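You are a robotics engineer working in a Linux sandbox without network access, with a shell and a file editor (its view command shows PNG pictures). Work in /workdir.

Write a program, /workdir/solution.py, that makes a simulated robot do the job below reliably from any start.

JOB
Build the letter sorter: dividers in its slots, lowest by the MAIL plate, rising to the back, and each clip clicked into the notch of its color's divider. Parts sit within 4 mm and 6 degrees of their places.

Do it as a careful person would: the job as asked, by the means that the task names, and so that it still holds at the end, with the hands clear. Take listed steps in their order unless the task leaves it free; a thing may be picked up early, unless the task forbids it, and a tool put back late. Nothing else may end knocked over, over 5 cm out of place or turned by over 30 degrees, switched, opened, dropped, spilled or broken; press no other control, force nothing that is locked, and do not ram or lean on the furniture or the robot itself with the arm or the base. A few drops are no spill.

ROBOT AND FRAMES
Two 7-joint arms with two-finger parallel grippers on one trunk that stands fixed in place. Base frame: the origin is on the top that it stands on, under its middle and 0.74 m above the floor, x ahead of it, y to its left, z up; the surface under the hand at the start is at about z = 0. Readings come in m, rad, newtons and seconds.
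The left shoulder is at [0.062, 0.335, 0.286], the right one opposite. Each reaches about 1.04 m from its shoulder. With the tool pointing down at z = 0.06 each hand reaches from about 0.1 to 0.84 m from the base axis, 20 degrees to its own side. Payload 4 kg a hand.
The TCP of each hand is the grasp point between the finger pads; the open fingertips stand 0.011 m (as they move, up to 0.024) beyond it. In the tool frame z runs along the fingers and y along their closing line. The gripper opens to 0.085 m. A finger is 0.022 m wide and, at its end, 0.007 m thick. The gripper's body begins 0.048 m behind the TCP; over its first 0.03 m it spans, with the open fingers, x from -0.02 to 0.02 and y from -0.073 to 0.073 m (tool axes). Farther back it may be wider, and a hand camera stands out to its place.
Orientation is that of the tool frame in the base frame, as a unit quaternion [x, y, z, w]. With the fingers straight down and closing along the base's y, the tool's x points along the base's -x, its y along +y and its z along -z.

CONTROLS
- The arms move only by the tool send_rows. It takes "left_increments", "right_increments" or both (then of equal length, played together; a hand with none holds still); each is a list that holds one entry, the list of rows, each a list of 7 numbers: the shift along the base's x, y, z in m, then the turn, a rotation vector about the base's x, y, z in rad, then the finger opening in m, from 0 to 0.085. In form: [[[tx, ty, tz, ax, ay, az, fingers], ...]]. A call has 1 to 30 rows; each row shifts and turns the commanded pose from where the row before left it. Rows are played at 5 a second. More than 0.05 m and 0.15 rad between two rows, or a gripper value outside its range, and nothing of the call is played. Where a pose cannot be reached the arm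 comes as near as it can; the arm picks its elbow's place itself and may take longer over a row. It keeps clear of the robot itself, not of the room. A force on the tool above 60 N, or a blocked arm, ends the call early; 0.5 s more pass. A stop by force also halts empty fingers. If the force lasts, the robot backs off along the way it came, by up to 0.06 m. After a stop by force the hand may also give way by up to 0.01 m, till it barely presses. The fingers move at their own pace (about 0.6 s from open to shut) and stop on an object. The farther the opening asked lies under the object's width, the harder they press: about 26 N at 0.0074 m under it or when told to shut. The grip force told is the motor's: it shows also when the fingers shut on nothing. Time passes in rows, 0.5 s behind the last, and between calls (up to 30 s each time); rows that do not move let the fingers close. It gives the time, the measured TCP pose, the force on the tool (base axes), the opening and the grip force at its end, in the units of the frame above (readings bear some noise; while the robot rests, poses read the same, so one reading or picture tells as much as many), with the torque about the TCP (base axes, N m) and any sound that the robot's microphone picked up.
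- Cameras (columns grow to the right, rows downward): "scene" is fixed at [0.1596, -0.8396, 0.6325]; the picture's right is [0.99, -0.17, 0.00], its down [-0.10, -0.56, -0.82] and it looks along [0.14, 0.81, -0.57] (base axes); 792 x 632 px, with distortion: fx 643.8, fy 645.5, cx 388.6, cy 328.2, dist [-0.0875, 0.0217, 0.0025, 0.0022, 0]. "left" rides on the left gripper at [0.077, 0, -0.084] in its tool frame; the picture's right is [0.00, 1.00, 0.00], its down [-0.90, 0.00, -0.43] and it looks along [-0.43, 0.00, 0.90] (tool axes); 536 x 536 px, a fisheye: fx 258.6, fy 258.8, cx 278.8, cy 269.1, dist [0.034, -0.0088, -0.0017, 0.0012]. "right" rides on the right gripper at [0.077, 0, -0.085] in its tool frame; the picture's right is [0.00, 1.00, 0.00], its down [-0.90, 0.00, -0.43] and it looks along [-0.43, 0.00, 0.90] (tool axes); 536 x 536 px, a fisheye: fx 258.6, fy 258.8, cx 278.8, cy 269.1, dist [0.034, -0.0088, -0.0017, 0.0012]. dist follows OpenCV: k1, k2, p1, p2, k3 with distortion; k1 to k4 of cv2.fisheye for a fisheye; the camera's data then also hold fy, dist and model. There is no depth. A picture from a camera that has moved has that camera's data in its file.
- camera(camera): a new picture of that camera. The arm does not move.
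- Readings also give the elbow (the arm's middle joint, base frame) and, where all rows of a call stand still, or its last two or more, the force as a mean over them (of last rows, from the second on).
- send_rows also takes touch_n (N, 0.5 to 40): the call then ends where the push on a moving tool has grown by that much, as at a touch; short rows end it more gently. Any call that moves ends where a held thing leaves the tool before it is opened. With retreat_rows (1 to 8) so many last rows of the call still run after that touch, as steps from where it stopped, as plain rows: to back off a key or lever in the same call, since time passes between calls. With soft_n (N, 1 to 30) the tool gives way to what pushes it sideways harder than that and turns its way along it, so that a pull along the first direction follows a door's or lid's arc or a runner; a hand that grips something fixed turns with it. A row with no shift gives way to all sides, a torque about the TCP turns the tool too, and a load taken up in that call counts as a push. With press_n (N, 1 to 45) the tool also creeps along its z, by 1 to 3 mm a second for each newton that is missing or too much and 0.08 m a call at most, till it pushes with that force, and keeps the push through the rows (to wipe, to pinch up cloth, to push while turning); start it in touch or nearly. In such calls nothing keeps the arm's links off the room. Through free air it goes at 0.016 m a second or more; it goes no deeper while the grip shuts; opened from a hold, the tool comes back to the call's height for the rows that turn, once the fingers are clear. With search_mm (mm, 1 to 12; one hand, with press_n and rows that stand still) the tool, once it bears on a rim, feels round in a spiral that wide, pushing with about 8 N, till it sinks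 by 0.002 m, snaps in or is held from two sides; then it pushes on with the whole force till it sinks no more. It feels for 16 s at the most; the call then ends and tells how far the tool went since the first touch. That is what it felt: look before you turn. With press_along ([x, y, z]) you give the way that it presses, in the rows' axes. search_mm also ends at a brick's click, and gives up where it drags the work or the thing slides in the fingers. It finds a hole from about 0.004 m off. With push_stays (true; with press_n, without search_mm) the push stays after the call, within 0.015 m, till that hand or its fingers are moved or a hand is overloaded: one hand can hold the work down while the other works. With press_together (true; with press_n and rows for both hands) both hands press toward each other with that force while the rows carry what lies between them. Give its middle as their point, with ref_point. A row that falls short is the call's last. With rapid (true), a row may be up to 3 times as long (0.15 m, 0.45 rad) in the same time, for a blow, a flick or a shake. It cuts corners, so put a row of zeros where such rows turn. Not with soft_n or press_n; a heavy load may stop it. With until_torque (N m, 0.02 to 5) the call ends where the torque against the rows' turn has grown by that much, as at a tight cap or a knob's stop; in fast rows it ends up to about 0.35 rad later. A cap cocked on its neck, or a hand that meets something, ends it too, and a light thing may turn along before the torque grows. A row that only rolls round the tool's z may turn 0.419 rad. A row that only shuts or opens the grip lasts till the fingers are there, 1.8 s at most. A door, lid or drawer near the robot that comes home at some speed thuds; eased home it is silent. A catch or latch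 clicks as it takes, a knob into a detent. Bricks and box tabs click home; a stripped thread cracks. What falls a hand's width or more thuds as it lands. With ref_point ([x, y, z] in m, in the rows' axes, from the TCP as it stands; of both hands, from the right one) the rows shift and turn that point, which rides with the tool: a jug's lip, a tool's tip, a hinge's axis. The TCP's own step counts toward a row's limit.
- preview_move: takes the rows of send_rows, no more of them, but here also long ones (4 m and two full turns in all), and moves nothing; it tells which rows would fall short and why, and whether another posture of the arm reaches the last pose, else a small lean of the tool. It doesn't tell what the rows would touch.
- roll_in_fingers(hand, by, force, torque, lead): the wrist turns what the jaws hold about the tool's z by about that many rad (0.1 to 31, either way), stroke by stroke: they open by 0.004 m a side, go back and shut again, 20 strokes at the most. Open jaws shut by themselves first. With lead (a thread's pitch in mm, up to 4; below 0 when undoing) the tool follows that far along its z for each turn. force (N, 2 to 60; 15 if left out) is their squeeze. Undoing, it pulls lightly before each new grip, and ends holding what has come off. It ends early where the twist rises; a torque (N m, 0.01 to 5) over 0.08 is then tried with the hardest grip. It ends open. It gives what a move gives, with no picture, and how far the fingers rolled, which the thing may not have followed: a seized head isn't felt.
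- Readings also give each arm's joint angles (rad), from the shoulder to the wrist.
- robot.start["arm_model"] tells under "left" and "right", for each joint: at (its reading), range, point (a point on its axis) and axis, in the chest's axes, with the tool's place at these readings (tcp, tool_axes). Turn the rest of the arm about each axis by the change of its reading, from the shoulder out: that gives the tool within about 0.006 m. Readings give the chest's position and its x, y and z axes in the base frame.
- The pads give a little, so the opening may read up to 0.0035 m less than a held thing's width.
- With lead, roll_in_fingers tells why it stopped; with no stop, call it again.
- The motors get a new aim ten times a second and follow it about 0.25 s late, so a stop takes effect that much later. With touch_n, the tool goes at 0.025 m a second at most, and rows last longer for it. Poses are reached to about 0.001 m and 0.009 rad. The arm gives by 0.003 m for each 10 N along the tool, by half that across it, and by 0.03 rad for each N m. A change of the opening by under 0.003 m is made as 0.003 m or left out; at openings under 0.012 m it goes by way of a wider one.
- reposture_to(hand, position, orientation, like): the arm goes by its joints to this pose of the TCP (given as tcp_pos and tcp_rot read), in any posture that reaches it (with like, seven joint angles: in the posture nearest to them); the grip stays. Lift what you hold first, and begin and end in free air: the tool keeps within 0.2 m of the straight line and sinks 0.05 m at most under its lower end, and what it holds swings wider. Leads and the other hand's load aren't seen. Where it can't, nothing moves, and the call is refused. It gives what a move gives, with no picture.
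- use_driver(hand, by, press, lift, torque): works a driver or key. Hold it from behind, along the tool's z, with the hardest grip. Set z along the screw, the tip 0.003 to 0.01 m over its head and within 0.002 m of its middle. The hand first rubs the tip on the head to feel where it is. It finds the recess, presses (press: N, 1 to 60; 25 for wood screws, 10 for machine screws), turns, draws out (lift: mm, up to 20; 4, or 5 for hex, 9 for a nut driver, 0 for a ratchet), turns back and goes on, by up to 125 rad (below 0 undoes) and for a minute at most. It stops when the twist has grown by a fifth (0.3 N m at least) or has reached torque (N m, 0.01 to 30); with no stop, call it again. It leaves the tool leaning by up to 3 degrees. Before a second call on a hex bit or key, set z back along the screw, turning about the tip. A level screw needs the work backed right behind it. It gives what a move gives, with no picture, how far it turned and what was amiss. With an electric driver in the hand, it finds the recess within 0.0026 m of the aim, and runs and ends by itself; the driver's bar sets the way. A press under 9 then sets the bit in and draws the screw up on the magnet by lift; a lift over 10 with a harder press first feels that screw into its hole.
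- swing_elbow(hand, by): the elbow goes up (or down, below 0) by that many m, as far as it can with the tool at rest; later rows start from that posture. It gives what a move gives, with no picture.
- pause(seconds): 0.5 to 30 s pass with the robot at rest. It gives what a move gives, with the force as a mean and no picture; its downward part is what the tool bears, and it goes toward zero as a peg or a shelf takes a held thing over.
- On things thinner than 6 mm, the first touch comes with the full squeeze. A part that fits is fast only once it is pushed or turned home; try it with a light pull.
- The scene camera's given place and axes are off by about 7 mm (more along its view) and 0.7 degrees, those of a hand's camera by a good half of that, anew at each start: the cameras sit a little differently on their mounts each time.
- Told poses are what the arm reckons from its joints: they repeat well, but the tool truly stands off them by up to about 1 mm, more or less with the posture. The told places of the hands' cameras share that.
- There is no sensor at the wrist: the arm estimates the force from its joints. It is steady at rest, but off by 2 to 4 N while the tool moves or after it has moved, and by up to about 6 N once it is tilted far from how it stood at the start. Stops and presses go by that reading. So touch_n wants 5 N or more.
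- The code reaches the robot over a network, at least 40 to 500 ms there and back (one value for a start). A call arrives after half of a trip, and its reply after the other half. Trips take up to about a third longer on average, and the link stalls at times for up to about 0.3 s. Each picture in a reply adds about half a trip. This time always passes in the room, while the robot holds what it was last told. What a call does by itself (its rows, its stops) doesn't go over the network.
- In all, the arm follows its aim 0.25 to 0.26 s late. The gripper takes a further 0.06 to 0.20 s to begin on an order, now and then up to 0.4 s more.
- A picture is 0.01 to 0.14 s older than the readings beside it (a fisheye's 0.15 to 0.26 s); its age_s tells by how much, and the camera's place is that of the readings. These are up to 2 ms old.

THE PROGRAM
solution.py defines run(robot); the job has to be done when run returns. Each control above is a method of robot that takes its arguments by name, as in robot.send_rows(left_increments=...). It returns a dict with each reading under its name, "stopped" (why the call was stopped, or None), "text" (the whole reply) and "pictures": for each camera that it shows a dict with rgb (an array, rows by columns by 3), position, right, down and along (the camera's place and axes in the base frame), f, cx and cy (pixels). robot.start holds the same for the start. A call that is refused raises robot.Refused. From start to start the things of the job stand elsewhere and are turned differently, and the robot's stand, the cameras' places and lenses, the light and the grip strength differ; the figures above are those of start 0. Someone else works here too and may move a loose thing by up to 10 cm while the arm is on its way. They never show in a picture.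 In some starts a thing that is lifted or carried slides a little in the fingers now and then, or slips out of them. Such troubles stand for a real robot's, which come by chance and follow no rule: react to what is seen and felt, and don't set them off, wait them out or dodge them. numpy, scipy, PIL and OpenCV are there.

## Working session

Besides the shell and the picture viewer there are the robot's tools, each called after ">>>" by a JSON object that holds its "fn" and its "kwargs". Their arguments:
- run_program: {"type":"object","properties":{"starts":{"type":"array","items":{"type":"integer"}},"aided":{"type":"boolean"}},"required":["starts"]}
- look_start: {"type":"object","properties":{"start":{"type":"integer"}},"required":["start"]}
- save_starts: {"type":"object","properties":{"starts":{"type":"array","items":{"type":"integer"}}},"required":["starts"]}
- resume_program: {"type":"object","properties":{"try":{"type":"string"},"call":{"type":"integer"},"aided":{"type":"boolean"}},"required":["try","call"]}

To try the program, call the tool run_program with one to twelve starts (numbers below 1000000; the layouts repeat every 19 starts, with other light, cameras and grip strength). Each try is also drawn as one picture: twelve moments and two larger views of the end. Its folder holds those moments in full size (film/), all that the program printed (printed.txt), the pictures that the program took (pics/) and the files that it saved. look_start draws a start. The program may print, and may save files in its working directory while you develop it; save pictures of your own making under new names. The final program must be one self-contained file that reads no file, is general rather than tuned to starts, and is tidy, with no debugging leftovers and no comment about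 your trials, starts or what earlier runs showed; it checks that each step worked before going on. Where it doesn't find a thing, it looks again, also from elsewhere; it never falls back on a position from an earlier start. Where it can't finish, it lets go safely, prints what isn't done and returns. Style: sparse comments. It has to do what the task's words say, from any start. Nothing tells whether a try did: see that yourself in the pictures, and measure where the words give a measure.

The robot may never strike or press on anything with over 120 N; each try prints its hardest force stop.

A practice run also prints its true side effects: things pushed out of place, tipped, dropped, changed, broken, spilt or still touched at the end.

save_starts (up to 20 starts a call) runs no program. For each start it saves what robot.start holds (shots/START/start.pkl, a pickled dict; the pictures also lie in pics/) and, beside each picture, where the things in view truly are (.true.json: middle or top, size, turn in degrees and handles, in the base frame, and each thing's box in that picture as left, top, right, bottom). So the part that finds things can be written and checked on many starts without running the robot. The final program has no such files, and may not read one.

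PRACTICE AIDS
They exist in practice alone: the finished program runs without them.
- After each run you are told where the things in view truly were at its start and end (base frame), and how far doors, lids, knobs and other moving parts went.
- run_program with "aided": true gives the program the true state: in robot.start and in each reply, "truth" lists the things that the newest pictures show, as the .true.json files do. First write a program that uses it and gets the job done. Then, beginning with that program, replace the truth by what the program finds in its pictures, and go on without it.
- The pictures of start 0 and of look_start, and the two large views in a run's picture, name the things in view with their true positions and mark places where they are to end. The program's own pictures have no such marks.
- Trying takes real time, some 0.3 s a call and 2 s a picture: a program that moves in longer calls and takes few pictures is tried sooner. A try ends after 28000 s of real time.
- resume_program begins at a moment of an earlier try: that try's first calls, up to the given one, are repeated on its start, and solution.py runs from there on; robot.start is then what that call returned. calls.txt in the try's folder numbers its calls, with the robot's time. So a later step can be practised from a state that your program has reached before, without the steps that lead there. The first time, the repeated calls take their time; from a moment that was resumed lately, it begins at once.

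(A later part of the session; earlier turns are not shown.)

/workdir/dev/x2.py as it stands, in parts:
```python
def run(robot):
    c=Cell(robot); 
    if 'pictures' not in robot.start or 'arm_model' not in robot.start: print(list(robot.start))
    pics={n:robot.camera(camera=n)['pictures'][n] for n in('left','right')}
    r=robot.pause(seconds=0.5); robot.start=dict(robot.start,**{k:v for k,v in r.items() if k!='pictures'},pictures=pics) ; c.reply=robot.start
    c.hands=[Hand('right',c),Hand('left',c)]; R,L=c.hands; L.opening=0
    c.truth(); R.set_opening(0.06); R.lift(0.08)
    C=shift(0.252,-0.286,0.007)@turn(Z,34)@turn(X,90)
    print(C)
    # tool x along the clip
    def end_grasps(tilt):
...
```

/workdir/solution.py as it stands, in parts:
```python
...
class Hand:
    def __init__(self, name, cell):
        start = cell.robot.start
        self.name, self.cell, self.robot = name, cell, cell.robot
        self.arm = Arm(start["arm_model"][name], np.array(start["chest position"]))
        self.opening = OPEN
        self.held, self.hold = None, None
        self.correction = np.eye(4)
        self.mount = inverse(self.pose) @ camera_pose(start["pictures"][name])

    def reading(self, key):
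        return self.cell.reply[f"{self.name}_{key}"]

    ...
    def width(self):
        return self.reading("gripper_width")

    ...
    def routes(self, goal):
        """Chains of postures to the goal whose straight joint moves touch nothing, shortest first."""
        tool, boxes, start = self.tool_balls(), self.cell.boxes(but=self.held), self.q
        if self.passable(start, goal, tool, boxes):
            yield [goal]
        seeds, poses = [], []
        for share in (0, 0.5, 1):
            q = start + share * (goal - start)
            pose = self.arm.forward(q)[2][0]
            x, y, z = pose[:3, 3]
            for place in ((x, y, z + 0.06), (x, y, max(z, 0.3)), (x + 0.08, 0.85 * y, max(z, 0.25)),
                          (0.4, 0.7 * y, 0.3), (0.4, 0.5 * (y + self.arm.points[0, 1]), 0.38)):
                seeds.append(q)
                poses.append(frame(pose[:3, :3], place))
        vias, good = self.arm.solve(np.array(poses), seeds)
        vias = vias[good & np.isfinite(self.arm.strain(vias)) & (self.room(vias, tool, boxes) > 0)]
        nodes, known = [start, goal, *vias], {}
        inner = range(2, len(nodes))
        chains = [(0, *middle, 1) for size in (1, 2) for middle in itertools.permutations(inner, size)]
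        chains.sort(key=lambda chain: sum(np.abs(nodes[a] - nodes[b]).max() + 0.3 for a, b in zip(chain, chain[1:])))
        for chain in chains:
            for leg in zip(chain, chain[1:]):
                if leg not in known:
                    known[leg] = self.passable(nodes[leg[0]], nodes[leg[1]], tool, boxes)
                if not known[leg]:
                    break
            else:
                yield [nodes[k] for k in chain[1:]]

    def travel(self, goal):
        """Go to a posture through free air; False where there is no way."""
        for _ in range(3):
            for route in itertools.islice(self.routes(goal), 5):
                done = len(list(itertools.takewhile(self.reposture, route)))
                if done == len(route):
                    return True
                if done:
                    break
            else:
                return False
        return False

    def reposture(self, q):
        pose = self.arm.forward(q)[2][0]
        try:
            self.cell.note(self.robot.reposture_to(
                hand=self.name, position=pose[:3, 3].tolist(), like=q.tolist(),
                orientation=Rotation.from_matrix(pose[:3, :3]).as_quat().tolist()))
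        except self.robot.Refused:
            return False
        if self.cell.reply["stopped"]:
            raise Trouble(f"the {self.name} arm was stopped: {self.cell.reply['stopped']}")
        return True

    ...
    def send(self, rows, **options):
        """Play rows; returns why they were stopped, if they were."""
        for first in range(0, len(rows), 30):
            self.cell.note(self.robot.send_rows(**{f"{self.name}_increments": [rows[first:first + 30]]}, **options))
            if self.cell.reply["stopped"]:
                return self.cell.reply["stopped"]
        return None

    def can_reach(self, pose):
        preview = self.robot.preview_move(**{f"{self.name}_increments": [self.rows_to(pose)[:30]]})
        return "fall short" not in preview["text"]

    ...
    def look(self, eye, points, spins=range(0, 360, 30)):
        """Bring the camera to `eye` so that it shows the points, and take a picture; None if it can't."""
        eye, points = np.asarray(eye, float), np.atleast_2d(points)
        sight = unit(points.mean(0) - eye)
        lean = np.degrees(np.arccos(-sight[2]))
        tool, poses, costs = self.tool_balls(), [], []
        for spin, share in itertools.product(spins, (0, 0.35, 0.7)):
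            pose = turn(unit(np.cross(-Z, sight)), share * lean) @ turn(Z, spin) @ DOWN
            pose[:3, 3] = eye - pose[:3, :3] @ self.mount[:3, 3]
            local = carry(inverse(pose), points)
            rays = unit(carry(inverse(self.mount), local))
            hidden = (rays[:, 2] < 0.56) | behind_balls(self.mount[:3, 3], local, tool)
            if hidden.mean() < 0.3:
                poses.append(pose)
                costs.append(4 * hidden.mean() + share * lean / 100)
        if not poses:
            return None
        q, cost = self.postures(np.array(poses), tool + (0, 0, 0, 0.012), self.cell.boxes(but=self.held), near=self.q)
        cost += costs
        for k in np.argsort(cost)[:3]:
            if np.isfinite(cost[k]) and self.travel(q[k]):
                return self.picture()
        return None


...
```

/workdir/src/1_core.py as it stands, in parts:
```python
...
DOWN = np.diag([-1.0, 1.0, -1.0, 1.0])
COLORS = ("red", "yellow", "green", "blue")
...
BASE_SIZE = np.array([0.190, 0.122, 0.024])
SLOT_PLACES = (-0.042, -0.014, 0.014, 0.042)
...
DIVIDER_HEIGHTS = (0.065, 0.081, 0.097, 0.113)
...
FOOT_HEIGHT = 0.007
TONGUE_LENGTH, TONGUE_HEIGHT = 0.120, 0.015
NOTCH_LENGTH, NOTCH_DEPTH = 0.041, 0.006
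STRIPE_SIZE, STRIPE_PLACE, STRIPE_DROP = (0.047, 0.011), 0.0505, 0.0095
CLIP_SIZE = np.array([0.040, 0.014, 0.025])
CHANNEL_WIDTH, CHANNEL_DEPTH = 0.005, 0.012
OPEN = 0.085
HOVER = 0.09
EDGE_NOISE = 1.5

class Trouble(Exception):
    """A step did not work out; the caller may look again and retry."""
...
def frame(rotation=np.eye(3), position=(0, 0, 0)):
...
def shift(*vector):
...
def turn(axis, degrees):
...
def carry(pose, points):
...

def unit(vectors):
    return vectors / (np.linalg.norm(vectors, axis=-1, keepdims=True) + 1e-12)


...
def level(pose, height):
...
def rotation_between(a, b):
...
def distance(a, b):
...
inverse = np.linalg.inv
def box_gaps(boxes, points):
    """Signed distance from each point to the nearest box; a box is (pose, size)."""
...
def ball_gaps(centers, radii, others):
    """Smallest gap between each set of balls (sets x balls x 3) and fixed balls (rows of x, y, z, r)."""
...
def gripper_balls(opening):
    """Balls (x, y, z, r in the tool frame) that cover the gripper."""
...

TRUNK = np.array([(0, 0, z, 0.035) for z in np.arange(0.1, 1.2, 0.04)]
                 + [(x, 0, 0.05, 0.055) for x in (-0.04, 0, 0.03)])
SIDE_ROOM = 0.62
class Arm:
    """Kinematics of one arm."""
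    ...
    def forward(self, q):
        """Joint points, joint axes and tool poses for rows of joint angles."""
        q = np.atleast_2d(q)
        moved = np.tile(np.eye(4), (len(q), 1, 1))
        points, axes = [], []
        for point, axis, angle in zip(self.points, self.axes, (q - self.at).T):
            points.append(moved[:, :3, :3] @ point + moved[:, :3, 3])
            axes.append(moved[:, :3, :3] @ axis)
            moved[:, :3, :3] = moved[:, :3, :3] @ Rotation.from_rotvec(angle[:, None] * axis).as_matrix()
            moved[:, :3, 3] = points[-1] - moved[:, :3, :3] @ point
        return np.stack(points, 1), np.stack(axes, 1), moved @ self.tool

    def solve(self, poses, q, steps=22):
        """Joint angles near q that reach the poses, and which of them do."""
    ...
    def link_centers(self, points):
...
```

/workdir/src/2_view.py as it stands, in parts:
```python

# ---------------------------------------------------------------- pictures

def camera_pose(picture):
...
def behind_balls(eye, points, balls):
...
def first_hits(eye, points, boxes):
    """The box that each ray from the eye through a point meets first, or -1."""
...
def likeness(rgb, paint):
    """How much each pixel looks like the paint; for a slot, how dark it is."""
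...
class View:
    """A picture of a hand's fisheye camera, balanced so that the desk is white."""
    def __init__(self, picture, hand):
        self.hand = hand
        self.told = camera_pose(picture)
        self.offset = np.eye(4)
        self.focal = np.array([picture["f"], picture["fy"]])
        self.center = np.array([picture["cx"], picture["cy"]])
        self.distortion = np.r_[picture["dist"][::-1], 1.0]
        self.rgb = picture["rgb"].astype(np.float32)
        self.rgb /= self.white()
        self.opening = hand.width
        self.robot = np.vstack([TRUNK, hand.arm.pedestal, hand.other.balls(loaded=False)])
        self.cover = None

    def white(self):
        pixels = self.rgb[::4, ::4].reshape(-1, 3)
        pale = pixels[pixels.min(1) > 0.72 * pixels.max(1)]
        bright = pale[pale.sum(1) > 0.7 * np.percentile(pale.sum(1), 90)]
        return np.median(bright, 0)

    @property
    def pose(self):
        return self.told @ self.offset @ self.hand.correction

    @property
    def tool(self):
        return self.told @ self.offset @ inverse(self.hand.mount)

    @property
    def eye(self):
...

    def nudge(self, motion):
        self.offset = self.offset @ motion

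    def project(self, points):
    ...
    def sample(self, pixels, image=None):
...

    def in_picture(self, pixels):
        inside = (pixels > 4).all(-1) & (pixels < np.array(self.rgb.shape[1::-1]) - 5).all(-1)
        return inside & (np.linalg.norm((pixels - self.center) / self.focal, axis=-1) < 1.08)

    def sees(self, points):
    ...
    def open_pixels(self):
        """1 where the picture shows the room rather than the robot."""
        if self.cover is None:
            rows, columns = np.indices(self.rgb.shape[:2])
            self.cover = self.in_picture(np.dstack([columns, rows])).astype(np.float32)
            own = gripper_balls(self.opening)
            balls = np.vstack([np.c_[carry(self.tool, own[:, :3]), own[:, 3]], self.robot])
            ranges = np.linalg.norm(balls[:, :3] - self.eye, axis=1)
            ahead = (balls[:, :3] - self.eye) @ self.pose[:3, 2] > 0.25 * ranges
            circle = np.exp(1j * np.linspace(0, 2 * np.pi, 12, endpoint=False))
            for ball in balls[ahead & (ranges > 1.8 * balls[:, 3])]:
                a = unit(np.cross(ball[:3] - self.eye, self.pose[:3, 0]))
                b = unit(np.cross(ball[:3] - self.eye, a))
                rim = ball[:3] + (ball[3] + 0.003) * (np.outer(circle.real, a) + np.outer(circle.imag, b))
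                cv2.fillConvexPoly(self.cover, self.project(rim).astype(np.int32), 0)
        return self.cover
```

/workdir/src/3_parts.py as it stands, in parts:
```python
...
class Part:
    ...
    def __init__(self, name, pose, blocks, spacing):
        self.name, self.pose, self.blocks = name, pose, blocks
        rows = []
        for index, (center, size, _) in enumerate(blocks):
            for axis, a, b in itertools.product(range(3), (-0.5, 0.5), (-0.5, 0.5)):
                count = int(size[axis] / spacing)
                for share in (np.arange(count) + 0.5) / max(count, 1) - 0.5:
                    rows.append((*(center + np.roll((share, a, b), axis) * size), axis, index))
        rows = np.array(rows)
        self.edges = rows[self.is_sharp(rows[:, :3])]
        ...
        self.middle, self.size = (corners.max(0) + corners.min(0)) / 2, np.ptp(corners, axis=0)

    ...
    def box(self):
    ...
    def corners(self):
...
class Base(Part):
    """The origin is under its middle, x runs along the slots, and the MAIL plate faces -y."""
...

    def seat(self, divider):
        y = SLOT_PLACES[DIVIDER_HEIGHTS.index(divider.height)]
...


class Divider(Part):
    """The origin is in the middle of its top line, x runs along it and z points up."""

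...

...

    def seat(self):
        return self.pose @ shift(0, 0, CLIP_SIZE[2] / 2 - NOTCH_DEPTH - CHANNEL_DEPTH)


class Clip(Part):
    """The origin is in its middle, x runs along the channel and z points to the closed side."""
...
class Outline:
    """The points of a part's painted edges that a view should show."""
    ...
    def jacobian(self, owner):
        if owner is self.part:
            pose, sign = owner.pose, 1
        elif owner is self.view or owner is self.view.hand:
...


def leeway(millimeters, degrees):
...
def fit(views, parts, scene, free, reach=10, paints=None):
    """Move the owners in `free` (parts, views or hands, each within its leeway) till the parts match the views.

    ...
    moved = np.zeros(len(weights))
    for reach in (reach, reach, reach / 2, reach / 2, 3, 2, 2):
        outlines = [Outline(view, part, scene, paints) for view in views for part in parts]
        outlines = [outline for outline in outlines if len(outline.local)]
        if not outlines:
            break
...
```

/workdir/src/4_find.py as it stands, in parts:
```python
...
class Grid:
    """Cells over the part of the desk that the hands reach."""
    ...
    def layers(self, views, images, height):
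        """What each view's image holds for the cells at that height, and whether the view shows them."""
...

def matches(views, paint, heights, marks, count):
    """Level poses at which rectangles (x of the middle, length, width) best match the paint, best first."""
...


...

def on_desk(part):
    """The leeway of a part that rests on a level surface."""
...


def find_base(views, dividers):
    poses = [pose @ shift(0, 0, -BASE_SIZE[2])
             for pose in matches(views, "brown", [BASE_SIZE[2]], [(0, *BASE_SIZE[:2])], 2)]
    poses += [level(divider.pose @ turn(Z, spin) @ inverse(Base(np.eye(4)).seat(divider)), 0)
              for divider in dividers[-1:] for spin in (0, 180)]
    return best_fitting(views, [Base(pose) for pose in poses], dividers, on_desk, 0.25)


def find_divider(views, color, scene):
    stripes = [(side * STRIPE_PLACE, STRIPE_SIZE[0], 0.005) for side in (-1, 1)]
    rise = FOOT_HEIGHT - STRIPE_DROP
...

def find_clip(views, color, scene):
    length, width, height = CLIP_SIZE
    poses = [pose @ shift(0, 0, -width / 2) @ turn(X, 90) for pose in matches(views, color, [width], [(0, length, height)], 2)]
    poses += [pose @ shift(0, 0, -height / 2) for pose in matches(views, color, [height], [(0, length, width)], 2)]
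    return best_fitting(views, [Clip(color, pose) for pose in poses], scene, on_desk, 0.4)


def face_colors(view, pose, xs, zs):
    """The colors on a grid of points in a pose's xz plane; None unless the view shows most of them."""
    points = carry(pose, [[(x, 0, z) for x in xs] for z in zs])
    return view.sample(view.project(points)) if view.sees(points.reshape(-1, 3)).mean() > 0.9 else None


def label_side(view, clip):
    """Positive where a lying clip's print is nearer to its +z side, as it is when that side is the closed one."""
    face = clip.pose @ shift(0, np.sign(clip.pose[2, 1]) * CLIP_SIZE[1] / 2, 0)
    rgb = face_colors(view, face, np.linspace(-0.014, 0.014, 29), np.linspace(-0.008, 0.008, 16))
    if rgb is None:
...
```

View /workdir/tmp/a.png

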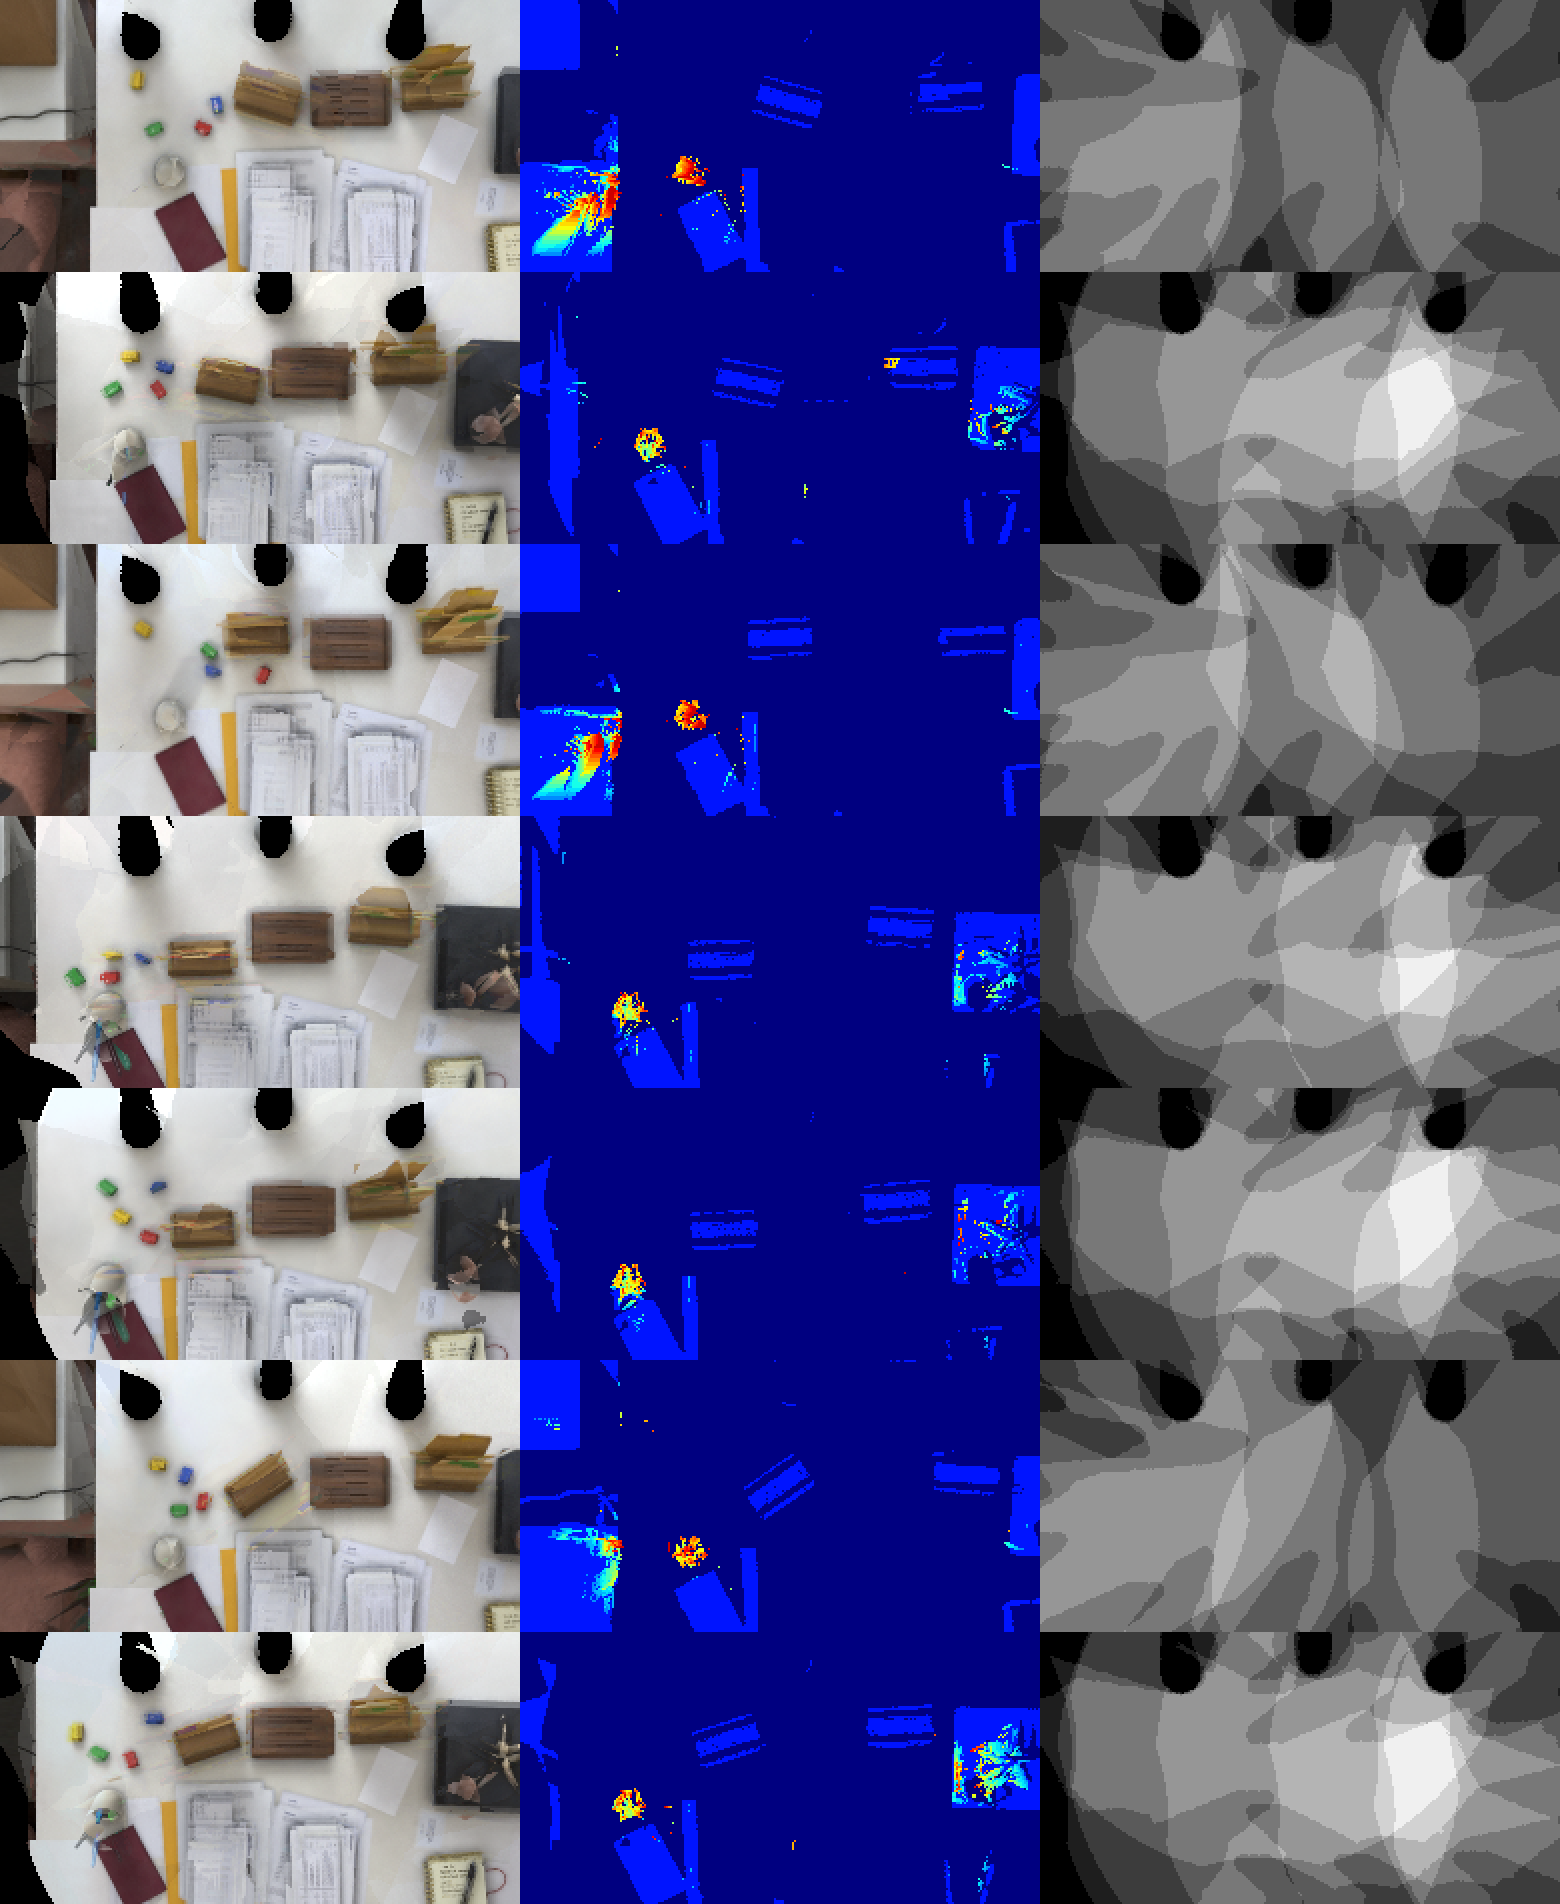

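```bash
cd /workdir; python - <<'E'
s=open('src/4_find.py').read()
a=s.index('def find_divider'); b=s.index('def find_clip')
s=s[:a]+'''def find_dividers(views):
    """The dividers that stand upright, lowest first; each height is given to one color only."""
    stripes = [(side * STRIPE_PLACE, STRIPE_SIZE[0], 0.005) for side in (-1, 1)]
    options = {}
    for color, height in itertools.product(COLORS, DIVIDER_HEIGHTS):
        guesses = [Divider(color, height, pose @ shift(0, 0, STRIPE_DROP))
                   for pose in matches(views, color, FOOT_HEIGHT + height - STRIPE_DROP, stripes, 1)]
        options[color, height] = best_fitting(views, guesses, [], lambda _: leeway((10, 10, 1), (0.3, 0.5, 5)))
    order = max(itertools.permutations(COLORS),
                key=lambda colors: sum(options[key][1] ** 2 for key in zip(colors, DIVIDER_HEIGHTS)))
    return [options[key][0] for key in zip(order, DIVIDER_HEIGHTS) if options[key][1] > FOUND]


'''+s[b:]
a=s.index('def matches'); b=s.index('def on_desk')
s=s[:a]+'''def matches(views, paint, height, marks, count):
    """Level poses at which rectangles (x of the middle, length, width) best match the paint, best first."""
    grid = Grid(0.002)
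    values, shown = grid.layers(views, [view.likeness(paint) for view in views], height)
    evidence = ((values * shown).sum(0) / (shown.sum(0) + 0.5)).astype(np.float32)
    radius = max(abs(x) + np.hypot(length, width) / 2 for x, length, width in marks) + 0.01
    span = np.arange(-int(radius / grid.step), int(radius / grid.step) + 1) * grid.step
    offsets = np.dstack(np.meshgrid(span, span, indexing="ij"))
    yaws, scores = np.arange(0, 180, np.degrees(0.005 / radius)), []
    for yaw in yaws:
        local = offsets @ turn(Z, yaw)[:2, :2]
        outside = np.min([(np.abs(local - (x, 0)) - (length / 2, width / 2)).max(2) for x, length, width in marks], 0)
        inside, around = np.clip(0.5 - outside / grid.step, 0, 1), np.abs(outside - 0.006) < 0.003
        scores.append(cv2.filter2D(evidence, -1, (inside / inside.sum() - around / around.sum()).astype(np.float32)))
    best, angles = np.max(scores, 0), yaws[np.argmax(scores, 0)]
    peaks = map(tuple, np.argwhere((best == ndimage.maximum_filter(best, 21)) & (best > 0.08)))
    return [shift(*grid.xy[cell], height) @ turn(Z, angles[cell])
            for cell in sorted(peaks, key=lambda cell: -best[cell])[:count]]


def best_fitting(views, guesses, scene, room, reach=6):
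    """The guess that fits the views best, and the share of its outline that was found."""
    shares = [fit(views, [part], scene, {part: room(part)}, reach)[0] for part in guesses]
    return (guesses[np.argmax(shares)], max(shares)) if shares else (None, 0)


'''+s[b:]
a=s.index('def find_base'); b=s.index('def find_dividers')
s=s[:a]+'''def find_base(views, dividers):
    """The base, by its own color or under one of the dividers; its front may still face either way."""
    poses = [level(pose, 0) for pose in matches(views, "brown", BASE_SIZE[2], [(0, *BASE_SIZE[:2])], 1)]
    poses += [level(divider.pose @ turn(Z, spin) @ inverse(divider.place()), 0)
              for divider in dividers[:1] for spin in (0, 180)]
    base, share = best_fitting(views, [Base(pose) for pose in poses], dividers, on_desk, 8)
    return base if share > 0.2 else None


'''+s[b:]
a=s.index('def find_clip'); b=s.index('def face_colors')
s=s[:a]+'''def find_clip(views, color, scene):
    """A clip that lies or stands on the desk or on a low thing."""
    length, width, height = CLIP_SIZE
    for floor in (0, 0.021):
        poses = [pose @ shift(0, 0, -width / 2) @ turn(X, 90)
                 for pose in matches(views, color, floor + width, [(0, length, height)], 2)]
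        poses += [pose @ shift(0, 0, -height / 2)
                  for pose in matches(views, color, floor + height, [(0, length, width)], 2)]
        clip, share = best_fitting(views, [Clip(color, pose) for pose in poses], scene, on_desk)
        if share > 0.6:
            if not clip.stands and sum(label_side(view, clip, scene) for view in views) < 0:
                clip.nudge(turn(Y, 180))
            return clip
    return None


'''+s[b:]
a=s.index('def face_colors')
s=s[:a]+'''def face_colors(view, face, xs, zs, scene=()):
    """The colors on a grid of points in a pose's xz plane; None unless the view shows them."""
    points = carry(face, [[(x, 0, z) for x in xs] for z in zs])
    flat = points.reshape(-1, 3)
    hidden = ~view.sees(flat) | np.array([first_hits(view.eye, flat, [part.box()]) >= 0 for part in scene]).any(0)
    return view.sample(view.project(points)) if hidden.mean() < 0.1 else None


def label_side(view, clip, scene=()):
    """Positive where a lying clip's print is nearer to its +z side, as it is when that side is the closed one."""
    face = clip.pose @ shift(0, np.sign(clip.pose[2, 1]) * CLIP_SIZE[1] / 2, 0)
    rgb = face_colors(view, face, np.linspace(-0.014, 0.014, 29), np.linspace(-0.008, 0.008, 16), scene)
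    if rgb is None:
        return 0.0
    busy = np.abs(np.diff(rgb.mean(2), axis=1)).mean(1)
    return (busy[8:].sum() - busy[:8].sum()) / busy.sum() * unit(view.eye - face[:3, 3])[2] ** 4


def plate_share(view, pose):
    """How much of the middle of the -y side of a base at that pose the view shows as brass."""
    face = pose @ shift(0, -BASE_SIZE[1] / 2, BASE_SIZE[2] / 2)
    rgb = face_colors(view, face, np.linspace(-0.022, 0.022, 23), np.linspace(-0.005, 0.005, 5))
    facing = unit(view.eye - face[:3, 3]) @ -face[:3, 1] > 0.15
    return likeness(rgb, "brass").mean() if facing and rgb is not None else 0.0


class Clutter:
    """Everything on the desk that is not a part: how high it stands, and where the desk is bare."""

    def __init__(self, views, parts):
        self.grid = grid = Grid(0.005)
        images = [self.marked(view, parts) for view in views]
        values, shown = grid.layers(views, images, 0.01)
        shown &= values[..., 3] < 1.01
        seen, plain = shown.sum(0), ((values[..., 3] > 0.5) & shown).sum(0)
        flat = self.agreeing(values, shown) >= np.clip(seen // 2, 1, 2)
        tall = np.zeros(seen.shape)
        for height in np.arange(0.04, SAFE_HEIGHT, 0.0075):
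            tall[self.solid(views, images, flat, height)] = height + 0.005
        for part in parts:
            tall[box_gaps([part.box()], np.dstack([grid.xy, np.full(seen.shape, part.box()[0][2, 3])])) < 0.02] = 0
        labels, _ = ndimage.label(tall, np.ones((3, 3)))
        tall[np.bincount(labels.ravel())[labels] < 10] = 0
        low = ndimage.binary_opening(plain < 0.25 * seen, np.ones((2, 2)))
        self.heights = np.maximum(0.025 * low, ndimage.grey_dilation(ndimage.grey_closing(tall, 5), 3))
        levels = np.arange(0, 0.3, grid.step)
        empty = levels >= self.heights[..., None]
        self.field = grid.step * (ndimage.distance_transform_edt(empty) - ndimage.distance_transform_edt(~empty))
        gray = (values[..., :3].mean(-1) / [[[np.median(value[mask][:, :3])]] for value, mask in zip(values, shown)])
        edges = np.array([ndimage.gaussian_gradient_magnitude(layer, 0.7) > 0.02 for layer in gray])
        bare = (seen >= 2) & (plain > 0.5 * seen) & ((edges & shown).sum(0) < 0.6 * seen) & (self.heights == 0)
        self.bare = grid.step * ndimage.distance_transform_edt(bare)

    @staticmethod
    def marked(view, parts):
        """The picture with a fourth layer: 1 where it is as plain as the desk, 2 where it shows a part."""
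        rgb = cv2.GaussianBlur(view.rgb, (0, 0), 1.2)
        plain = (rgb.min(2) > 0.4) & (rgb.min(2) > 0.68 * rgb.max(2))
        known = np.zeros(plain.shape, np.float32)
        for part in parts:
            if (unit(part.corners() - view.eye) @ view.pose[:3, 2]).min() > 0.1:
                cv2.fillConvexPoly(known, cv2.convexHull(view.project(part.corners()).astype(np.int32)), 2)
        plain = cv2.erode(plain.astype(np.float32), np.ones((5, 5)))
        return np.dstack([rgb, np.maximum(plain, cv2.dilate(known, np.ones((9, 9))))])

    @staticmethod
    def agreeing(values, shown):
        """For each view and cell, how many other views show nearly the same color there."""
        logs = np.log(values[..., :3] + 0.05)
        count = np.zeros(shown.shape, int)
        for a, b in itertools.combinations(range(len(logs)), 2):
            both = np.nonzero(shown[a] & shown[b])
            apart = logs[a][both] - logs[b][both]
            brighter = apart.mean(1)
            same = (np.abs(brighter) < 0.4) & (np.abs(apart - brighter[:, None]).max(1) < 0.12)
            count[a][both] += same
            count[b][both] += same
        return count

    def solid(self, views, images, flat, height):
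        """The cells at that height where the views agree on a color that nothing flat accounts for."""
        grid = self.grid
        values, shown = grid.layers(views, images, height)
        shown &= ~((values[..., 3] > 0.5) & shown).any(0)
        votes = 0
        for view, explained, agreed in zip(views, flat, self.agreeing(values, shown)):
            ground = view.eye[:2] + (grid.xy - view.eye[:2]) * (view.eye[2] - 0.01) / (view.eye[2] - height)
            inside = ((ground > grid.LOW) & (ground < grid.HIGH)).all(2)
            votes += inside & ~explained[grid.index(ground)] & (agreed > 0)
        return (votes >= 2) & (votes > 0.5 * shown.sum(0))

    def gaps(self, points):
        index = np.moveaxis((points - (*self.grid.LOW, 0)) / self.grid.step, -1, 0)
        return ndimage.map_coordinates(self.field, index, order=1, mode="nearest") - self.grid.step / 2

    def spots(self, near, parts, count):
        """Bare places on the desk with room around them, the handiest first."""
        points = np.dstack([self.grid.xy, np.full(self.bare.shape, 0.01)])
        room = np.minimum(self.bare, box_gaps([part.box() for part in parts], points))
        above = np.minimum(self.gaps(points + 0.08 * Z), box_gaps([part.box() for part in parts], points + 0.08 * Z))
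        score = 3 * np.minimum(room, 0.06) + np.minimum(above, 0.12) - 0.4 * np.linalg.norm(points - near, axis=2)
        score[(room < 0.033) | (points[..., 0] < 0.16) | (np.abs(points[..., 1]) > 0.5)] = -np.inf
        spots = []
        while len(spots) < count and np.isfinite(score.max()):
            spots.append(self.grid.xy[np.unravel_index(score.argmax(), score.shape)])
            score[np.linalg.norm(self.grid.xy - spots[-1], axis=2) < 0.04] = -np.inf
        return spots
'''
open('src/4_find.py','w').write(s)

s=open('src/3_parts.py').read()
s=s.replace('''        self.name, self.pose, self.blocks = name, pose, blocks
''','''        self.name, self.pose, self.blocks = name, pose, blocks
        self.carried = []
''')
s=s.replace('''    def nudge(self, motion):
        self.pose = self.pose @ motion
''','''    def family(self):
        return [self] + [member for part in self.carried for member in part.family()]

    def nudge(self, motion):
        """Move by a motion in the part's own frame, along with all that it carries."""
        moved = self.pose @ motion @ inverse(self.pose)
        for member in self.family():
            member.pose = squared(moved @ member.pose)
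''')
a=s.index('    def seat(self, divider)'); b=s.index('class Divider')
s=s[:a]+'''    def take(self, divider):
        self.carried.append(divider)
        self.edges = self.edges[self.edges[:, 4] != 1 + DIVIDER_HEIGHTS.index(divider.height)]


'''+s[b:]
s=s.replace('''    def seat(self):
        return self.pose @ shift(0, 0, CLIP_SIZE[2] / 2 - NOTCH_DEPTH - CHANNEL_DEPTH)
''','''    def place(self):
        """Where it belongs, in the base's frame."""
        return shift(0, SLOT_PLACES[DIVIDER_HEIGHTS.index(self.height)], BASE_SIZE[2] - TONGUE_HEIGHT + self.height)
''')
s=s.replace('''    @property
    def stands(self):''','''    def place(self):
        """Where it belongs, in its divider's frame."""
        return shift(0, 0, CLIP_SIZE[2] / 2 - NOTCH_DEPTH - CHANNEL_DEPTH)

    @property
    def stands(self):''')
s=s.replace('''        if owner is self.part:
''','''        if isinstance(owner, Part) and self.part in owner.family():
''')
s=s.replace('''    for reach in (reach, reach, reach / 2, reach / 2, 3, 2, 2):
        outlines = [Outline(view, part, scene, paints) for view in views for part in parts]
        outlines = [outline for outline in outlines if len(outline.local)]
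''','''    for stage, reach in enumerate((reach, reach, reach / 2, reach / 2, 3, 2, 2)):
        if stage in (0, 2, 5):
            outlines = [Outline(view, part, scene, paints) for view in views for part in parts
                        if view.in_picture(view.project(part.corners())).any()]
            outlines = [outline for outline in outlines if len(outline.local)]
''')
open('src/3_parts.py','w').write(s)

s=open('src/2_view.py').read()
s=s.replace('''        self.robot = np.vstack([TRUNK, hand.arm.pedestal, hand.other.balls(loaded=False)])
        self.cover = None
''','''        self.robot = np.vstack([TRUNK, hand.arm_balls()[:-9], hand.other.arm_balls(),
                                placed(hand.other.pose, gripper_balls(hand.other.width))])
        self.cover, self.maps = None, {}
''')
s=s.replace('''            own = gripper_balls(self.opening)
            balls = np.vstack([np.c_[carry(self.tool, own[:, :3]), own[:, 3]], self.robot])
''','''            balls = np.vstack([placed(self.tool, gripper_balls(self.opening)), self.robot])
''')
s=s.replace('''    def in_picture(''','''    def likeness(self, paint):
        if paint not in self.maps:
            self.maps[paint] = likeness(self.rgb, paint).astype(np.float32)
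        return self.maps[paint]

    def in_picture(''')
open('src/2_view.py','w').write(s)

s=open('src/1_core.py').read()
s=s.replace("HOVER = 0.09\n","SAFE_HEIGHT = 0.155\nFOUND = 0.35\n")
s=s.replace('''def unit(vectors):''','''def placed(pose, balls):
    return np.c_[carry(pose, balls[:, :3]), balls[:, 3]]


def squared(pose):
    return frame(Rotation.from_matrix(pose[:3, :3]).as_matrix(), pose[:3, 3])


def unit(vectors):''')
s=s.replace('''TRUNK = np.array(''','''HULL = np.array([(0, side * y, z, radius) for side in (-1, 1)
                 for y, z, radius in ((0.02, 0.005, 0.022), (0.04, -0.035, 0.03), (0.04, -0.07, 0.032))]
                + [(0, 0, -0.108, 0.045), (0, 0, -0.14, 0.045), (-0.044, 0, -0.115, 0.035), (0.084, 0, -0.098, 0.022),
                   (0.057, 0.02, -0.152, 0.03), (0.057, -0.02, -0.152, 0.03)])
TRUNK = np.array(''')
open('src/1_core.py','w').write(s)
E
cat > src/5_hand.py <<'E'


# ---------------------------------------------------------------- moving a hand

def ball_centers(poses, balls):
    return balls[:, :3] @ np.swapaxes(poses[..., :3, :3], -1, -2) + poses[..., None, :3, 3]


def bottom(poses, balls):
    """The height of the lowest point of the balls, for each tool pose."""
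    return (ball_centers(poses, balls)[..., 2] - balls[:, 3]).min(-1)


class Hand:
    def __init__(self, name, cell):
        start = cell.robot.start
        self.name, self.cell, self.robot = name, cell, cell.robot
        self.arm = Arm(start["arm_model"][name], np.array(start["chest position"]))
        self.opening = OPEN
        self.held, self.hold, self.origin, self.span = None, None, None, None
        self.correction = np.eye(4)
        self.mounts = [inverse(self.pose) @ camera_pose(start["pictures"][name])]
        side = np.sign(self.arm.points[0, 1])
        homes = np.array([shift(0.42, 0.45 * side, 0.34) @ turn(Z, spin) @ DOWN for spin in range(0, 360, 45)])
        q, good = self.arm.solve(homes, self.arm.seeds(homes)[:, 2])
        self.home = q[np.where(good, self.arm.strain(q) + 0.1 * np.abs(q[:, 6]), np.inf).argmin()]

    def reading(self, key):
        return self.cell.reply[f"{self.name}_{key}"]

    @property
    def other(self):
        return next(hand for hand in self.cell.hands if hand is not self)

    @property
    def q(self):
        return np.array(self.reading("joint angles"))

    @property
    def width(self):
        return self.reading("gripper_width")

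    @property
    def pose(self):
        return frame(Rotation.from_quat(self.reading("tcp_rot")).as_matrix(), self.reading("tcp_pos"))

    @property
    def mount(self):
        return squared(np.mean(self.mounts, 0))

    def nudge(self, motion):
        self.correction = self.correction @ motion

    def load(self):
        return self.held.balls(self.hold) if self.held else np.zeros((0, 4))

    def arm_balls(self, q=None):
        links = self.arm.link_centers(self.arm.forward(self.q if q is None else q)[0])[0]
        return np.vstack([self.arm.pedestal, np.c_[links, self.arm.radii]])

    def body(self, parked=False):
        if parked:
            return np.vstack([self.arm_balls(self.home), placed(self.arm.forward(self.home)[2][0], HULL)])
        return np.vstack([self.arm_balls(), placed(self.pose, np.vstack([HULL, self.load()]))])

    def room(self, q, tool, other):
        """The least spare room in each posture, beyond the margins kept from the robot itself and the wall."""
        points, _, poses = self.arm.forward(q)
        links, radii = self.arm.link_centers(points), self.arm.radii
        fixed = np.vstack([TRUNK, other])
        own = np.vstack([fixed, self.arm.pedestal])
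        tips = ball_centers(poses, tool)
        shaft = ball_centers(poses, np.array([(0, 0, -back, 0) for back in (0.04, 0.1, 0.16)]))
        upper_arm = np.linalg.norm(tips[:, :, None] - links[:, None, 4:12], axis=-1) - tool[:, 3, None]
        return np.min([ball_gaps(tips, tool[:, 3], own) - 0.01, upper_arm.min((1, 2)) - 0.075,
                       ball_gaps(shaft, np.zeros(3), self.other.arm.pedestal) - 0.075,
                       ball_gaps(links[:, 4:-9], radii[4:-9], fixed) - 0.022,
                       ball_gaps(links[:, -9:], radii[-9:], own) - 0.024,
                       (links[:, 8:, 2] - radii[8:]).min(1) - 0.1,
                       (SIDE_ROOM - links[..., 1] - radii).min(1), (SIDE_ROOM - tips[..., 1] - tool[:, 3]).min(1)], 0)

    def postures(self, poses, other, load=None, near=None):
        """For each pose the best posture above it, clear of the desk's things if it can be, and its cost."""
        tool = HULL if load is None else np.vstack([HULL, load])
        seeds = self.arm.seeds(poses)
        count = seeds.shape[1]
        targets = np.repeat(poses, count, 0)
        rises = np.maximum(SAFE_HEIGHT - bottom(targets, tool), 0)
        q, good = self.arm.solve(targets, seeds.reshape(-1, 7))
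        cost, alive = np.where(good, 0.0, np.inf), np.flatnonzero(good)
        for share in (0, 0.25, 0.5, 0.75, 1):
            if not len(alive):
                break
            raised = targets[alive]
            raised[:, 2, 3] += share * rises[alive]
            moved, good = self.arm.solve(raised, q[alive], 6)
            strain = self.arm.strain(moved)
            good &= (np.abs(moved - q[alive]).max(1) < 0.7) & np.isfinite(strain) & (self.room(moved, tool, other) > 0)
            cost[alive[~good]] += np.inf if share <= 0.5 else 2.5 - 2 * share
            alive = alive[good]
            q[alive], cost[alive] = moved[good], np.maximum(cost[alive], strain[good])
        if near is not None:
            cost += 0.12 * np.abs(q - near).max(1)
        best = cost.reshape(-1, count).argmin(1) + count * np.arange(len(poses))
        return q[best], cost[best]

    def passable(self, a, b, tool, other):
        """Whether the straight joint move keeps off the robot and, but near its ends, above all on the desk."""
        q = np.linspace(a, b, 4 + int(np.abs(b - a).max() / 0.06))
        poses = self.arm.forward(q)[2]
        path = poses[:, :3, 3]
        if np.linalg.norm(path - np.linspace(path[0], path[-1], len(q)), axis=1).max() > 0.17:
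            return False
        if path[:, 2].min() < min(path[0, 2], path[-1, 2]) - 0.04:
            return False
        room = self.room(q, tool, other)
        if (room < min(0, room[0], room[-1]) - 0.002).any():
            return False
        low = bottom(poses, tool)
        needed = [low[end] - 0.004 + 0.3 * np.linalg.norm(path[:, :2] - path[end, :2], axis=1) for end in (0, -1)]
        gaps = (self.cell.gaps(ball_centers(poses, tool)) - tool[:, 3]).min(1)
        return bool((low >= np.minimum(SAFE_HEIGHT - 0.006, np.min(needed, 0))).all()
                    and (gaps >= min(0.008, gaps[0], gaps[-1]) - 0.002).all())

    def routes(self, goal):
        """Chains of postures to the goal whose straight joint moves touch nothing, shortest first."""
        tool, other, start = np.vstack([HULL, self.load()]), self.other.body(), self.q
        if self.passable(start, goal, tool, other):
            yield [goal]
        seeds, poses = [], []
        for share in (0, 0.5, 1):
            q = start + share * (goal - start)
            pose = self.arm.forward(q)[2][0]
            x, y, z = pose[:3, 3]
            for place in ((x, y, z + 0.06), (x, y, max(z, 0.33)), (x + 0.08, 0.85 * y, max(z, 0.3)),
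                          (0.4, 0.7 * y, 0.32), (0.4, 0.5 * (y + self.arm.points[0, 1]), 0.38)):
                seeds.append(q)
                poses.append(frame(pose[:3, :3], place))
        vias, good = self.arm.solve(np.array(poses), seeds)
        vias = vias[good & np.isfinite(self.arm.strain(vias)) & (self.room(vias, tool, other) > 0)]
        nodes, known = [start, goal, self.home, *vias], {}
        inner = range(2, len(nodes))
        chains = [(0, *middle, 1) for size in (1, 2) for middle in itertools.permutations(inner, size)]
        chains.sort(key=lambda chain: sum(np.abs(nodes[a] - nodes[b]).max() + 0.3 for a, b in zip(chain, chain[1:])))
        for chain in chains:
            for leg in zip(chain, chain[1:]):
                if leg not in known:
                    known[leg] = self.passable(nodes[leg[0]], nodes[leg[1]], tool, other)
                if not known[leg]:
                    break
            else:
                yield [nodes[k] for k in chain[1:]]

    def travel(self, goal):
        """Go to a posture through free air; False where there is no way."""
        for _ in range(3):
            for route in itertools.islice(self.routes(goal), 5):
                done = len(list(itertools.takewhile(self.reposture, route)))
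                if done == len(route):
                    return True
                if done:
                    break
            else:
                return False
        return False

    def park(self):
        return np.abs(self.q - self.home).max() < 0.3 or self.travel(self.home)

    def reposture(self, q):
        pose = self.arm.forward(q)[2][0]
        try:
            self.cell.reply = self.robot.reposture_to(
                hand=self.name, position=pose[:3, 3].tolist(), like=q.tolist(),
                orientation=Rotation.from_matrix(pose[:3, :3]).as_quat().tolist())
        except self.robot.Refused:
            return False
        if self.cell.reply["stopped"]:
            raise Trouble(f"the {self.name} arm was stopped: {self.cell.reply['stopped']}")
        self.check_grip()
        return True

    def rows(self, move, spin=(0, 0, 0), step=0.015):
        count = int(np.ceil(max(np.linalg.norm(move) / step, np.linalg.norm(spin) / 0.1, 1)))
        return [[*(np.r_[move, spin] / count).tolist(), float(self.opening)]] * count

    def rows_to(self, pose, step=0.015):
        now = self.pose
        return self.rows(pose[:3, 3] - now[:3, 3], rotation_between(now, pose), step)

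    def send(self, rows, **options):
        """Play rows; returns why they were stopped, if they were."""
        for first in range(0, len(rows), 30):
            self.cell.reply = self.robot.send_rows(**{f"{self.name}_increments": [rows[first:first + 30]]}, **options)
            self.check_grip()
            if self.cell.reply["stopped"]:
                return self.cell.reply["stopped"]
        return None

    def can_reach(self, pose):
        preview = self.robot.preview_move(**{f"{self.name}_increments": [self.rows_to(pose)[:30]]})
        return "fall short" not in preview["text"]

    def approach(self, pose):
        """Move to a pose where nothing should be in the way, ready to stop at a touch."""
        for _ in range(2):
            if not self.send(self.rows_to(pose), touch_n=8) or distance(self.pose, pose) < 0.002:
                return
        raise Trouble(f"the {self.name} hand met something on its way")

    def settle(self, pose, point=(0, 0, 0)):
        """Take up what is left of the way to a pose, as judged at a point of the tool's frame."""
        for _ in range(5):
            miss = carry(self.pose, point) - carry(pose, point)
            if np.linalg.norm(miss) < 0.0005 and np.linalg.norm(rotation_between(self.pose, pose)) < 0.005:
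                return
            self.send(self.rows_to(pose))

    def feel_down(self, depth):
        """Sink straight down till something is touched; returns how far the hand went."""
        height = self.pose[2, 3]
        self.send(self.rows(-depth * Z, step=0.003), touch_n=6)
        return height - self.pose[2, 3]

    def lift(self, height):
        self.send(self.rows(height * Z))

    def rise(self):
        """Go straight up till the hand and its load are above all on the desk, as far as the arm reaches."""
        needed = SAFE_HEIGHT - bottom(self.pose, np.vstack([HULL, self.load()]))
        q, reached = self.q[None], 0
        for height in np.linspace(0, needed, 9)[1:] if needed > 0.002 else ():
            q, good = self.arm.solve((shift(0, 0, height) @ self.pose)[None], q, 8)
            if not good[0] or q[0, 3] < 0.3:
                break
            reached = height
        if reached:
            self.lift(reached)

    def set_opening(self, opening):
        if opening != self.opening:
            self.opening = opening
            self.send(self.rows((0, 0, 0)) * 2)

    def grip(self, part, span):
        self.set_opening(0.0)
        if not -0.0025 < self.width - span < 0.0012:
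            self.set_opening(span + 0.012)
            raise Trouble(f"the fingers did not close on the {part.name}")
        self.held, self.hold, self.origin, self.span = part, inverse(self.pose) @ part.pose, self.pose, span

    def check_grip(self):
        if self.held and self.width < self.span - 0.003:
            part, self.held = self.held, None
            raise Trouble(f"the {part.name} slipped out of the fingers")

    def release(self, margin):
        self.held.pose, self.held = self.pose @ self.hold, None
        self.set_opening(self.span + margin)

    def picture(self):
        self.cell.reply = self.robot.pause(seconds=0.5)
        self.check_grip()
        picture = self.robot.camera(camera=self.name)["pictures"][self.name]
        self.mounts.append(inverse(self.pose) @ camera_pose(picture))
        view = View(picture, self)
        if self.held:
            self.held.pose = view.tool @ self.hold
        return view

    def look(self, eye, points, spins=range(0, 360, 30)):
        """Bring the camera to `eye` so that it shows the points, and take a picture; None if it can't."""
        self.set_opening(OPEN)
        eye, mount = np.asarray(eye, float), self.mount
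        sight = unit(np.mean(points, 0) - eye)
        lean = np.degrees(np.arccos(-sight[2]))
        poses, costs = [], []
        for spin, share in itertools.product(spins, (0, 0.3, 0.6, 0.9)):
            pose = turn(unit(np.cross(-Z, sight)), share * lean) @ turn(Z, spin) @ DOWN
            pose[:3, 3] = eye - pose[:3, :3] @ mount[:3, 3]
            local = carry(inverse(pose), points)
            rays = unit(carry(inverse(mount), local))
            hidden = np.maximum(np.clip((0.7 - rays[:, 2]) / 0.2, 0, 1), behind_balls(mount[:3, 3], local, HULL[2:]))
            if hidden.mean() < 0.4 and bottom(pose, HULL) > SAFE_HEIGHT - 0.03:
                poses.append(pose)
                costs.append(5 * hidden.mean() + share * lean / 200)
        if not poses:
            return None
        q, cost = self.postures(np.array(poses), self.other.body(), near=self.q)
        cost += costs
        for k in np.argsort(cost)[:3]:
            if np.isfinite(cost[k]) and self.travel(q[k]):
                return self.picture()
        return None
E
```

```text
(no output)
```

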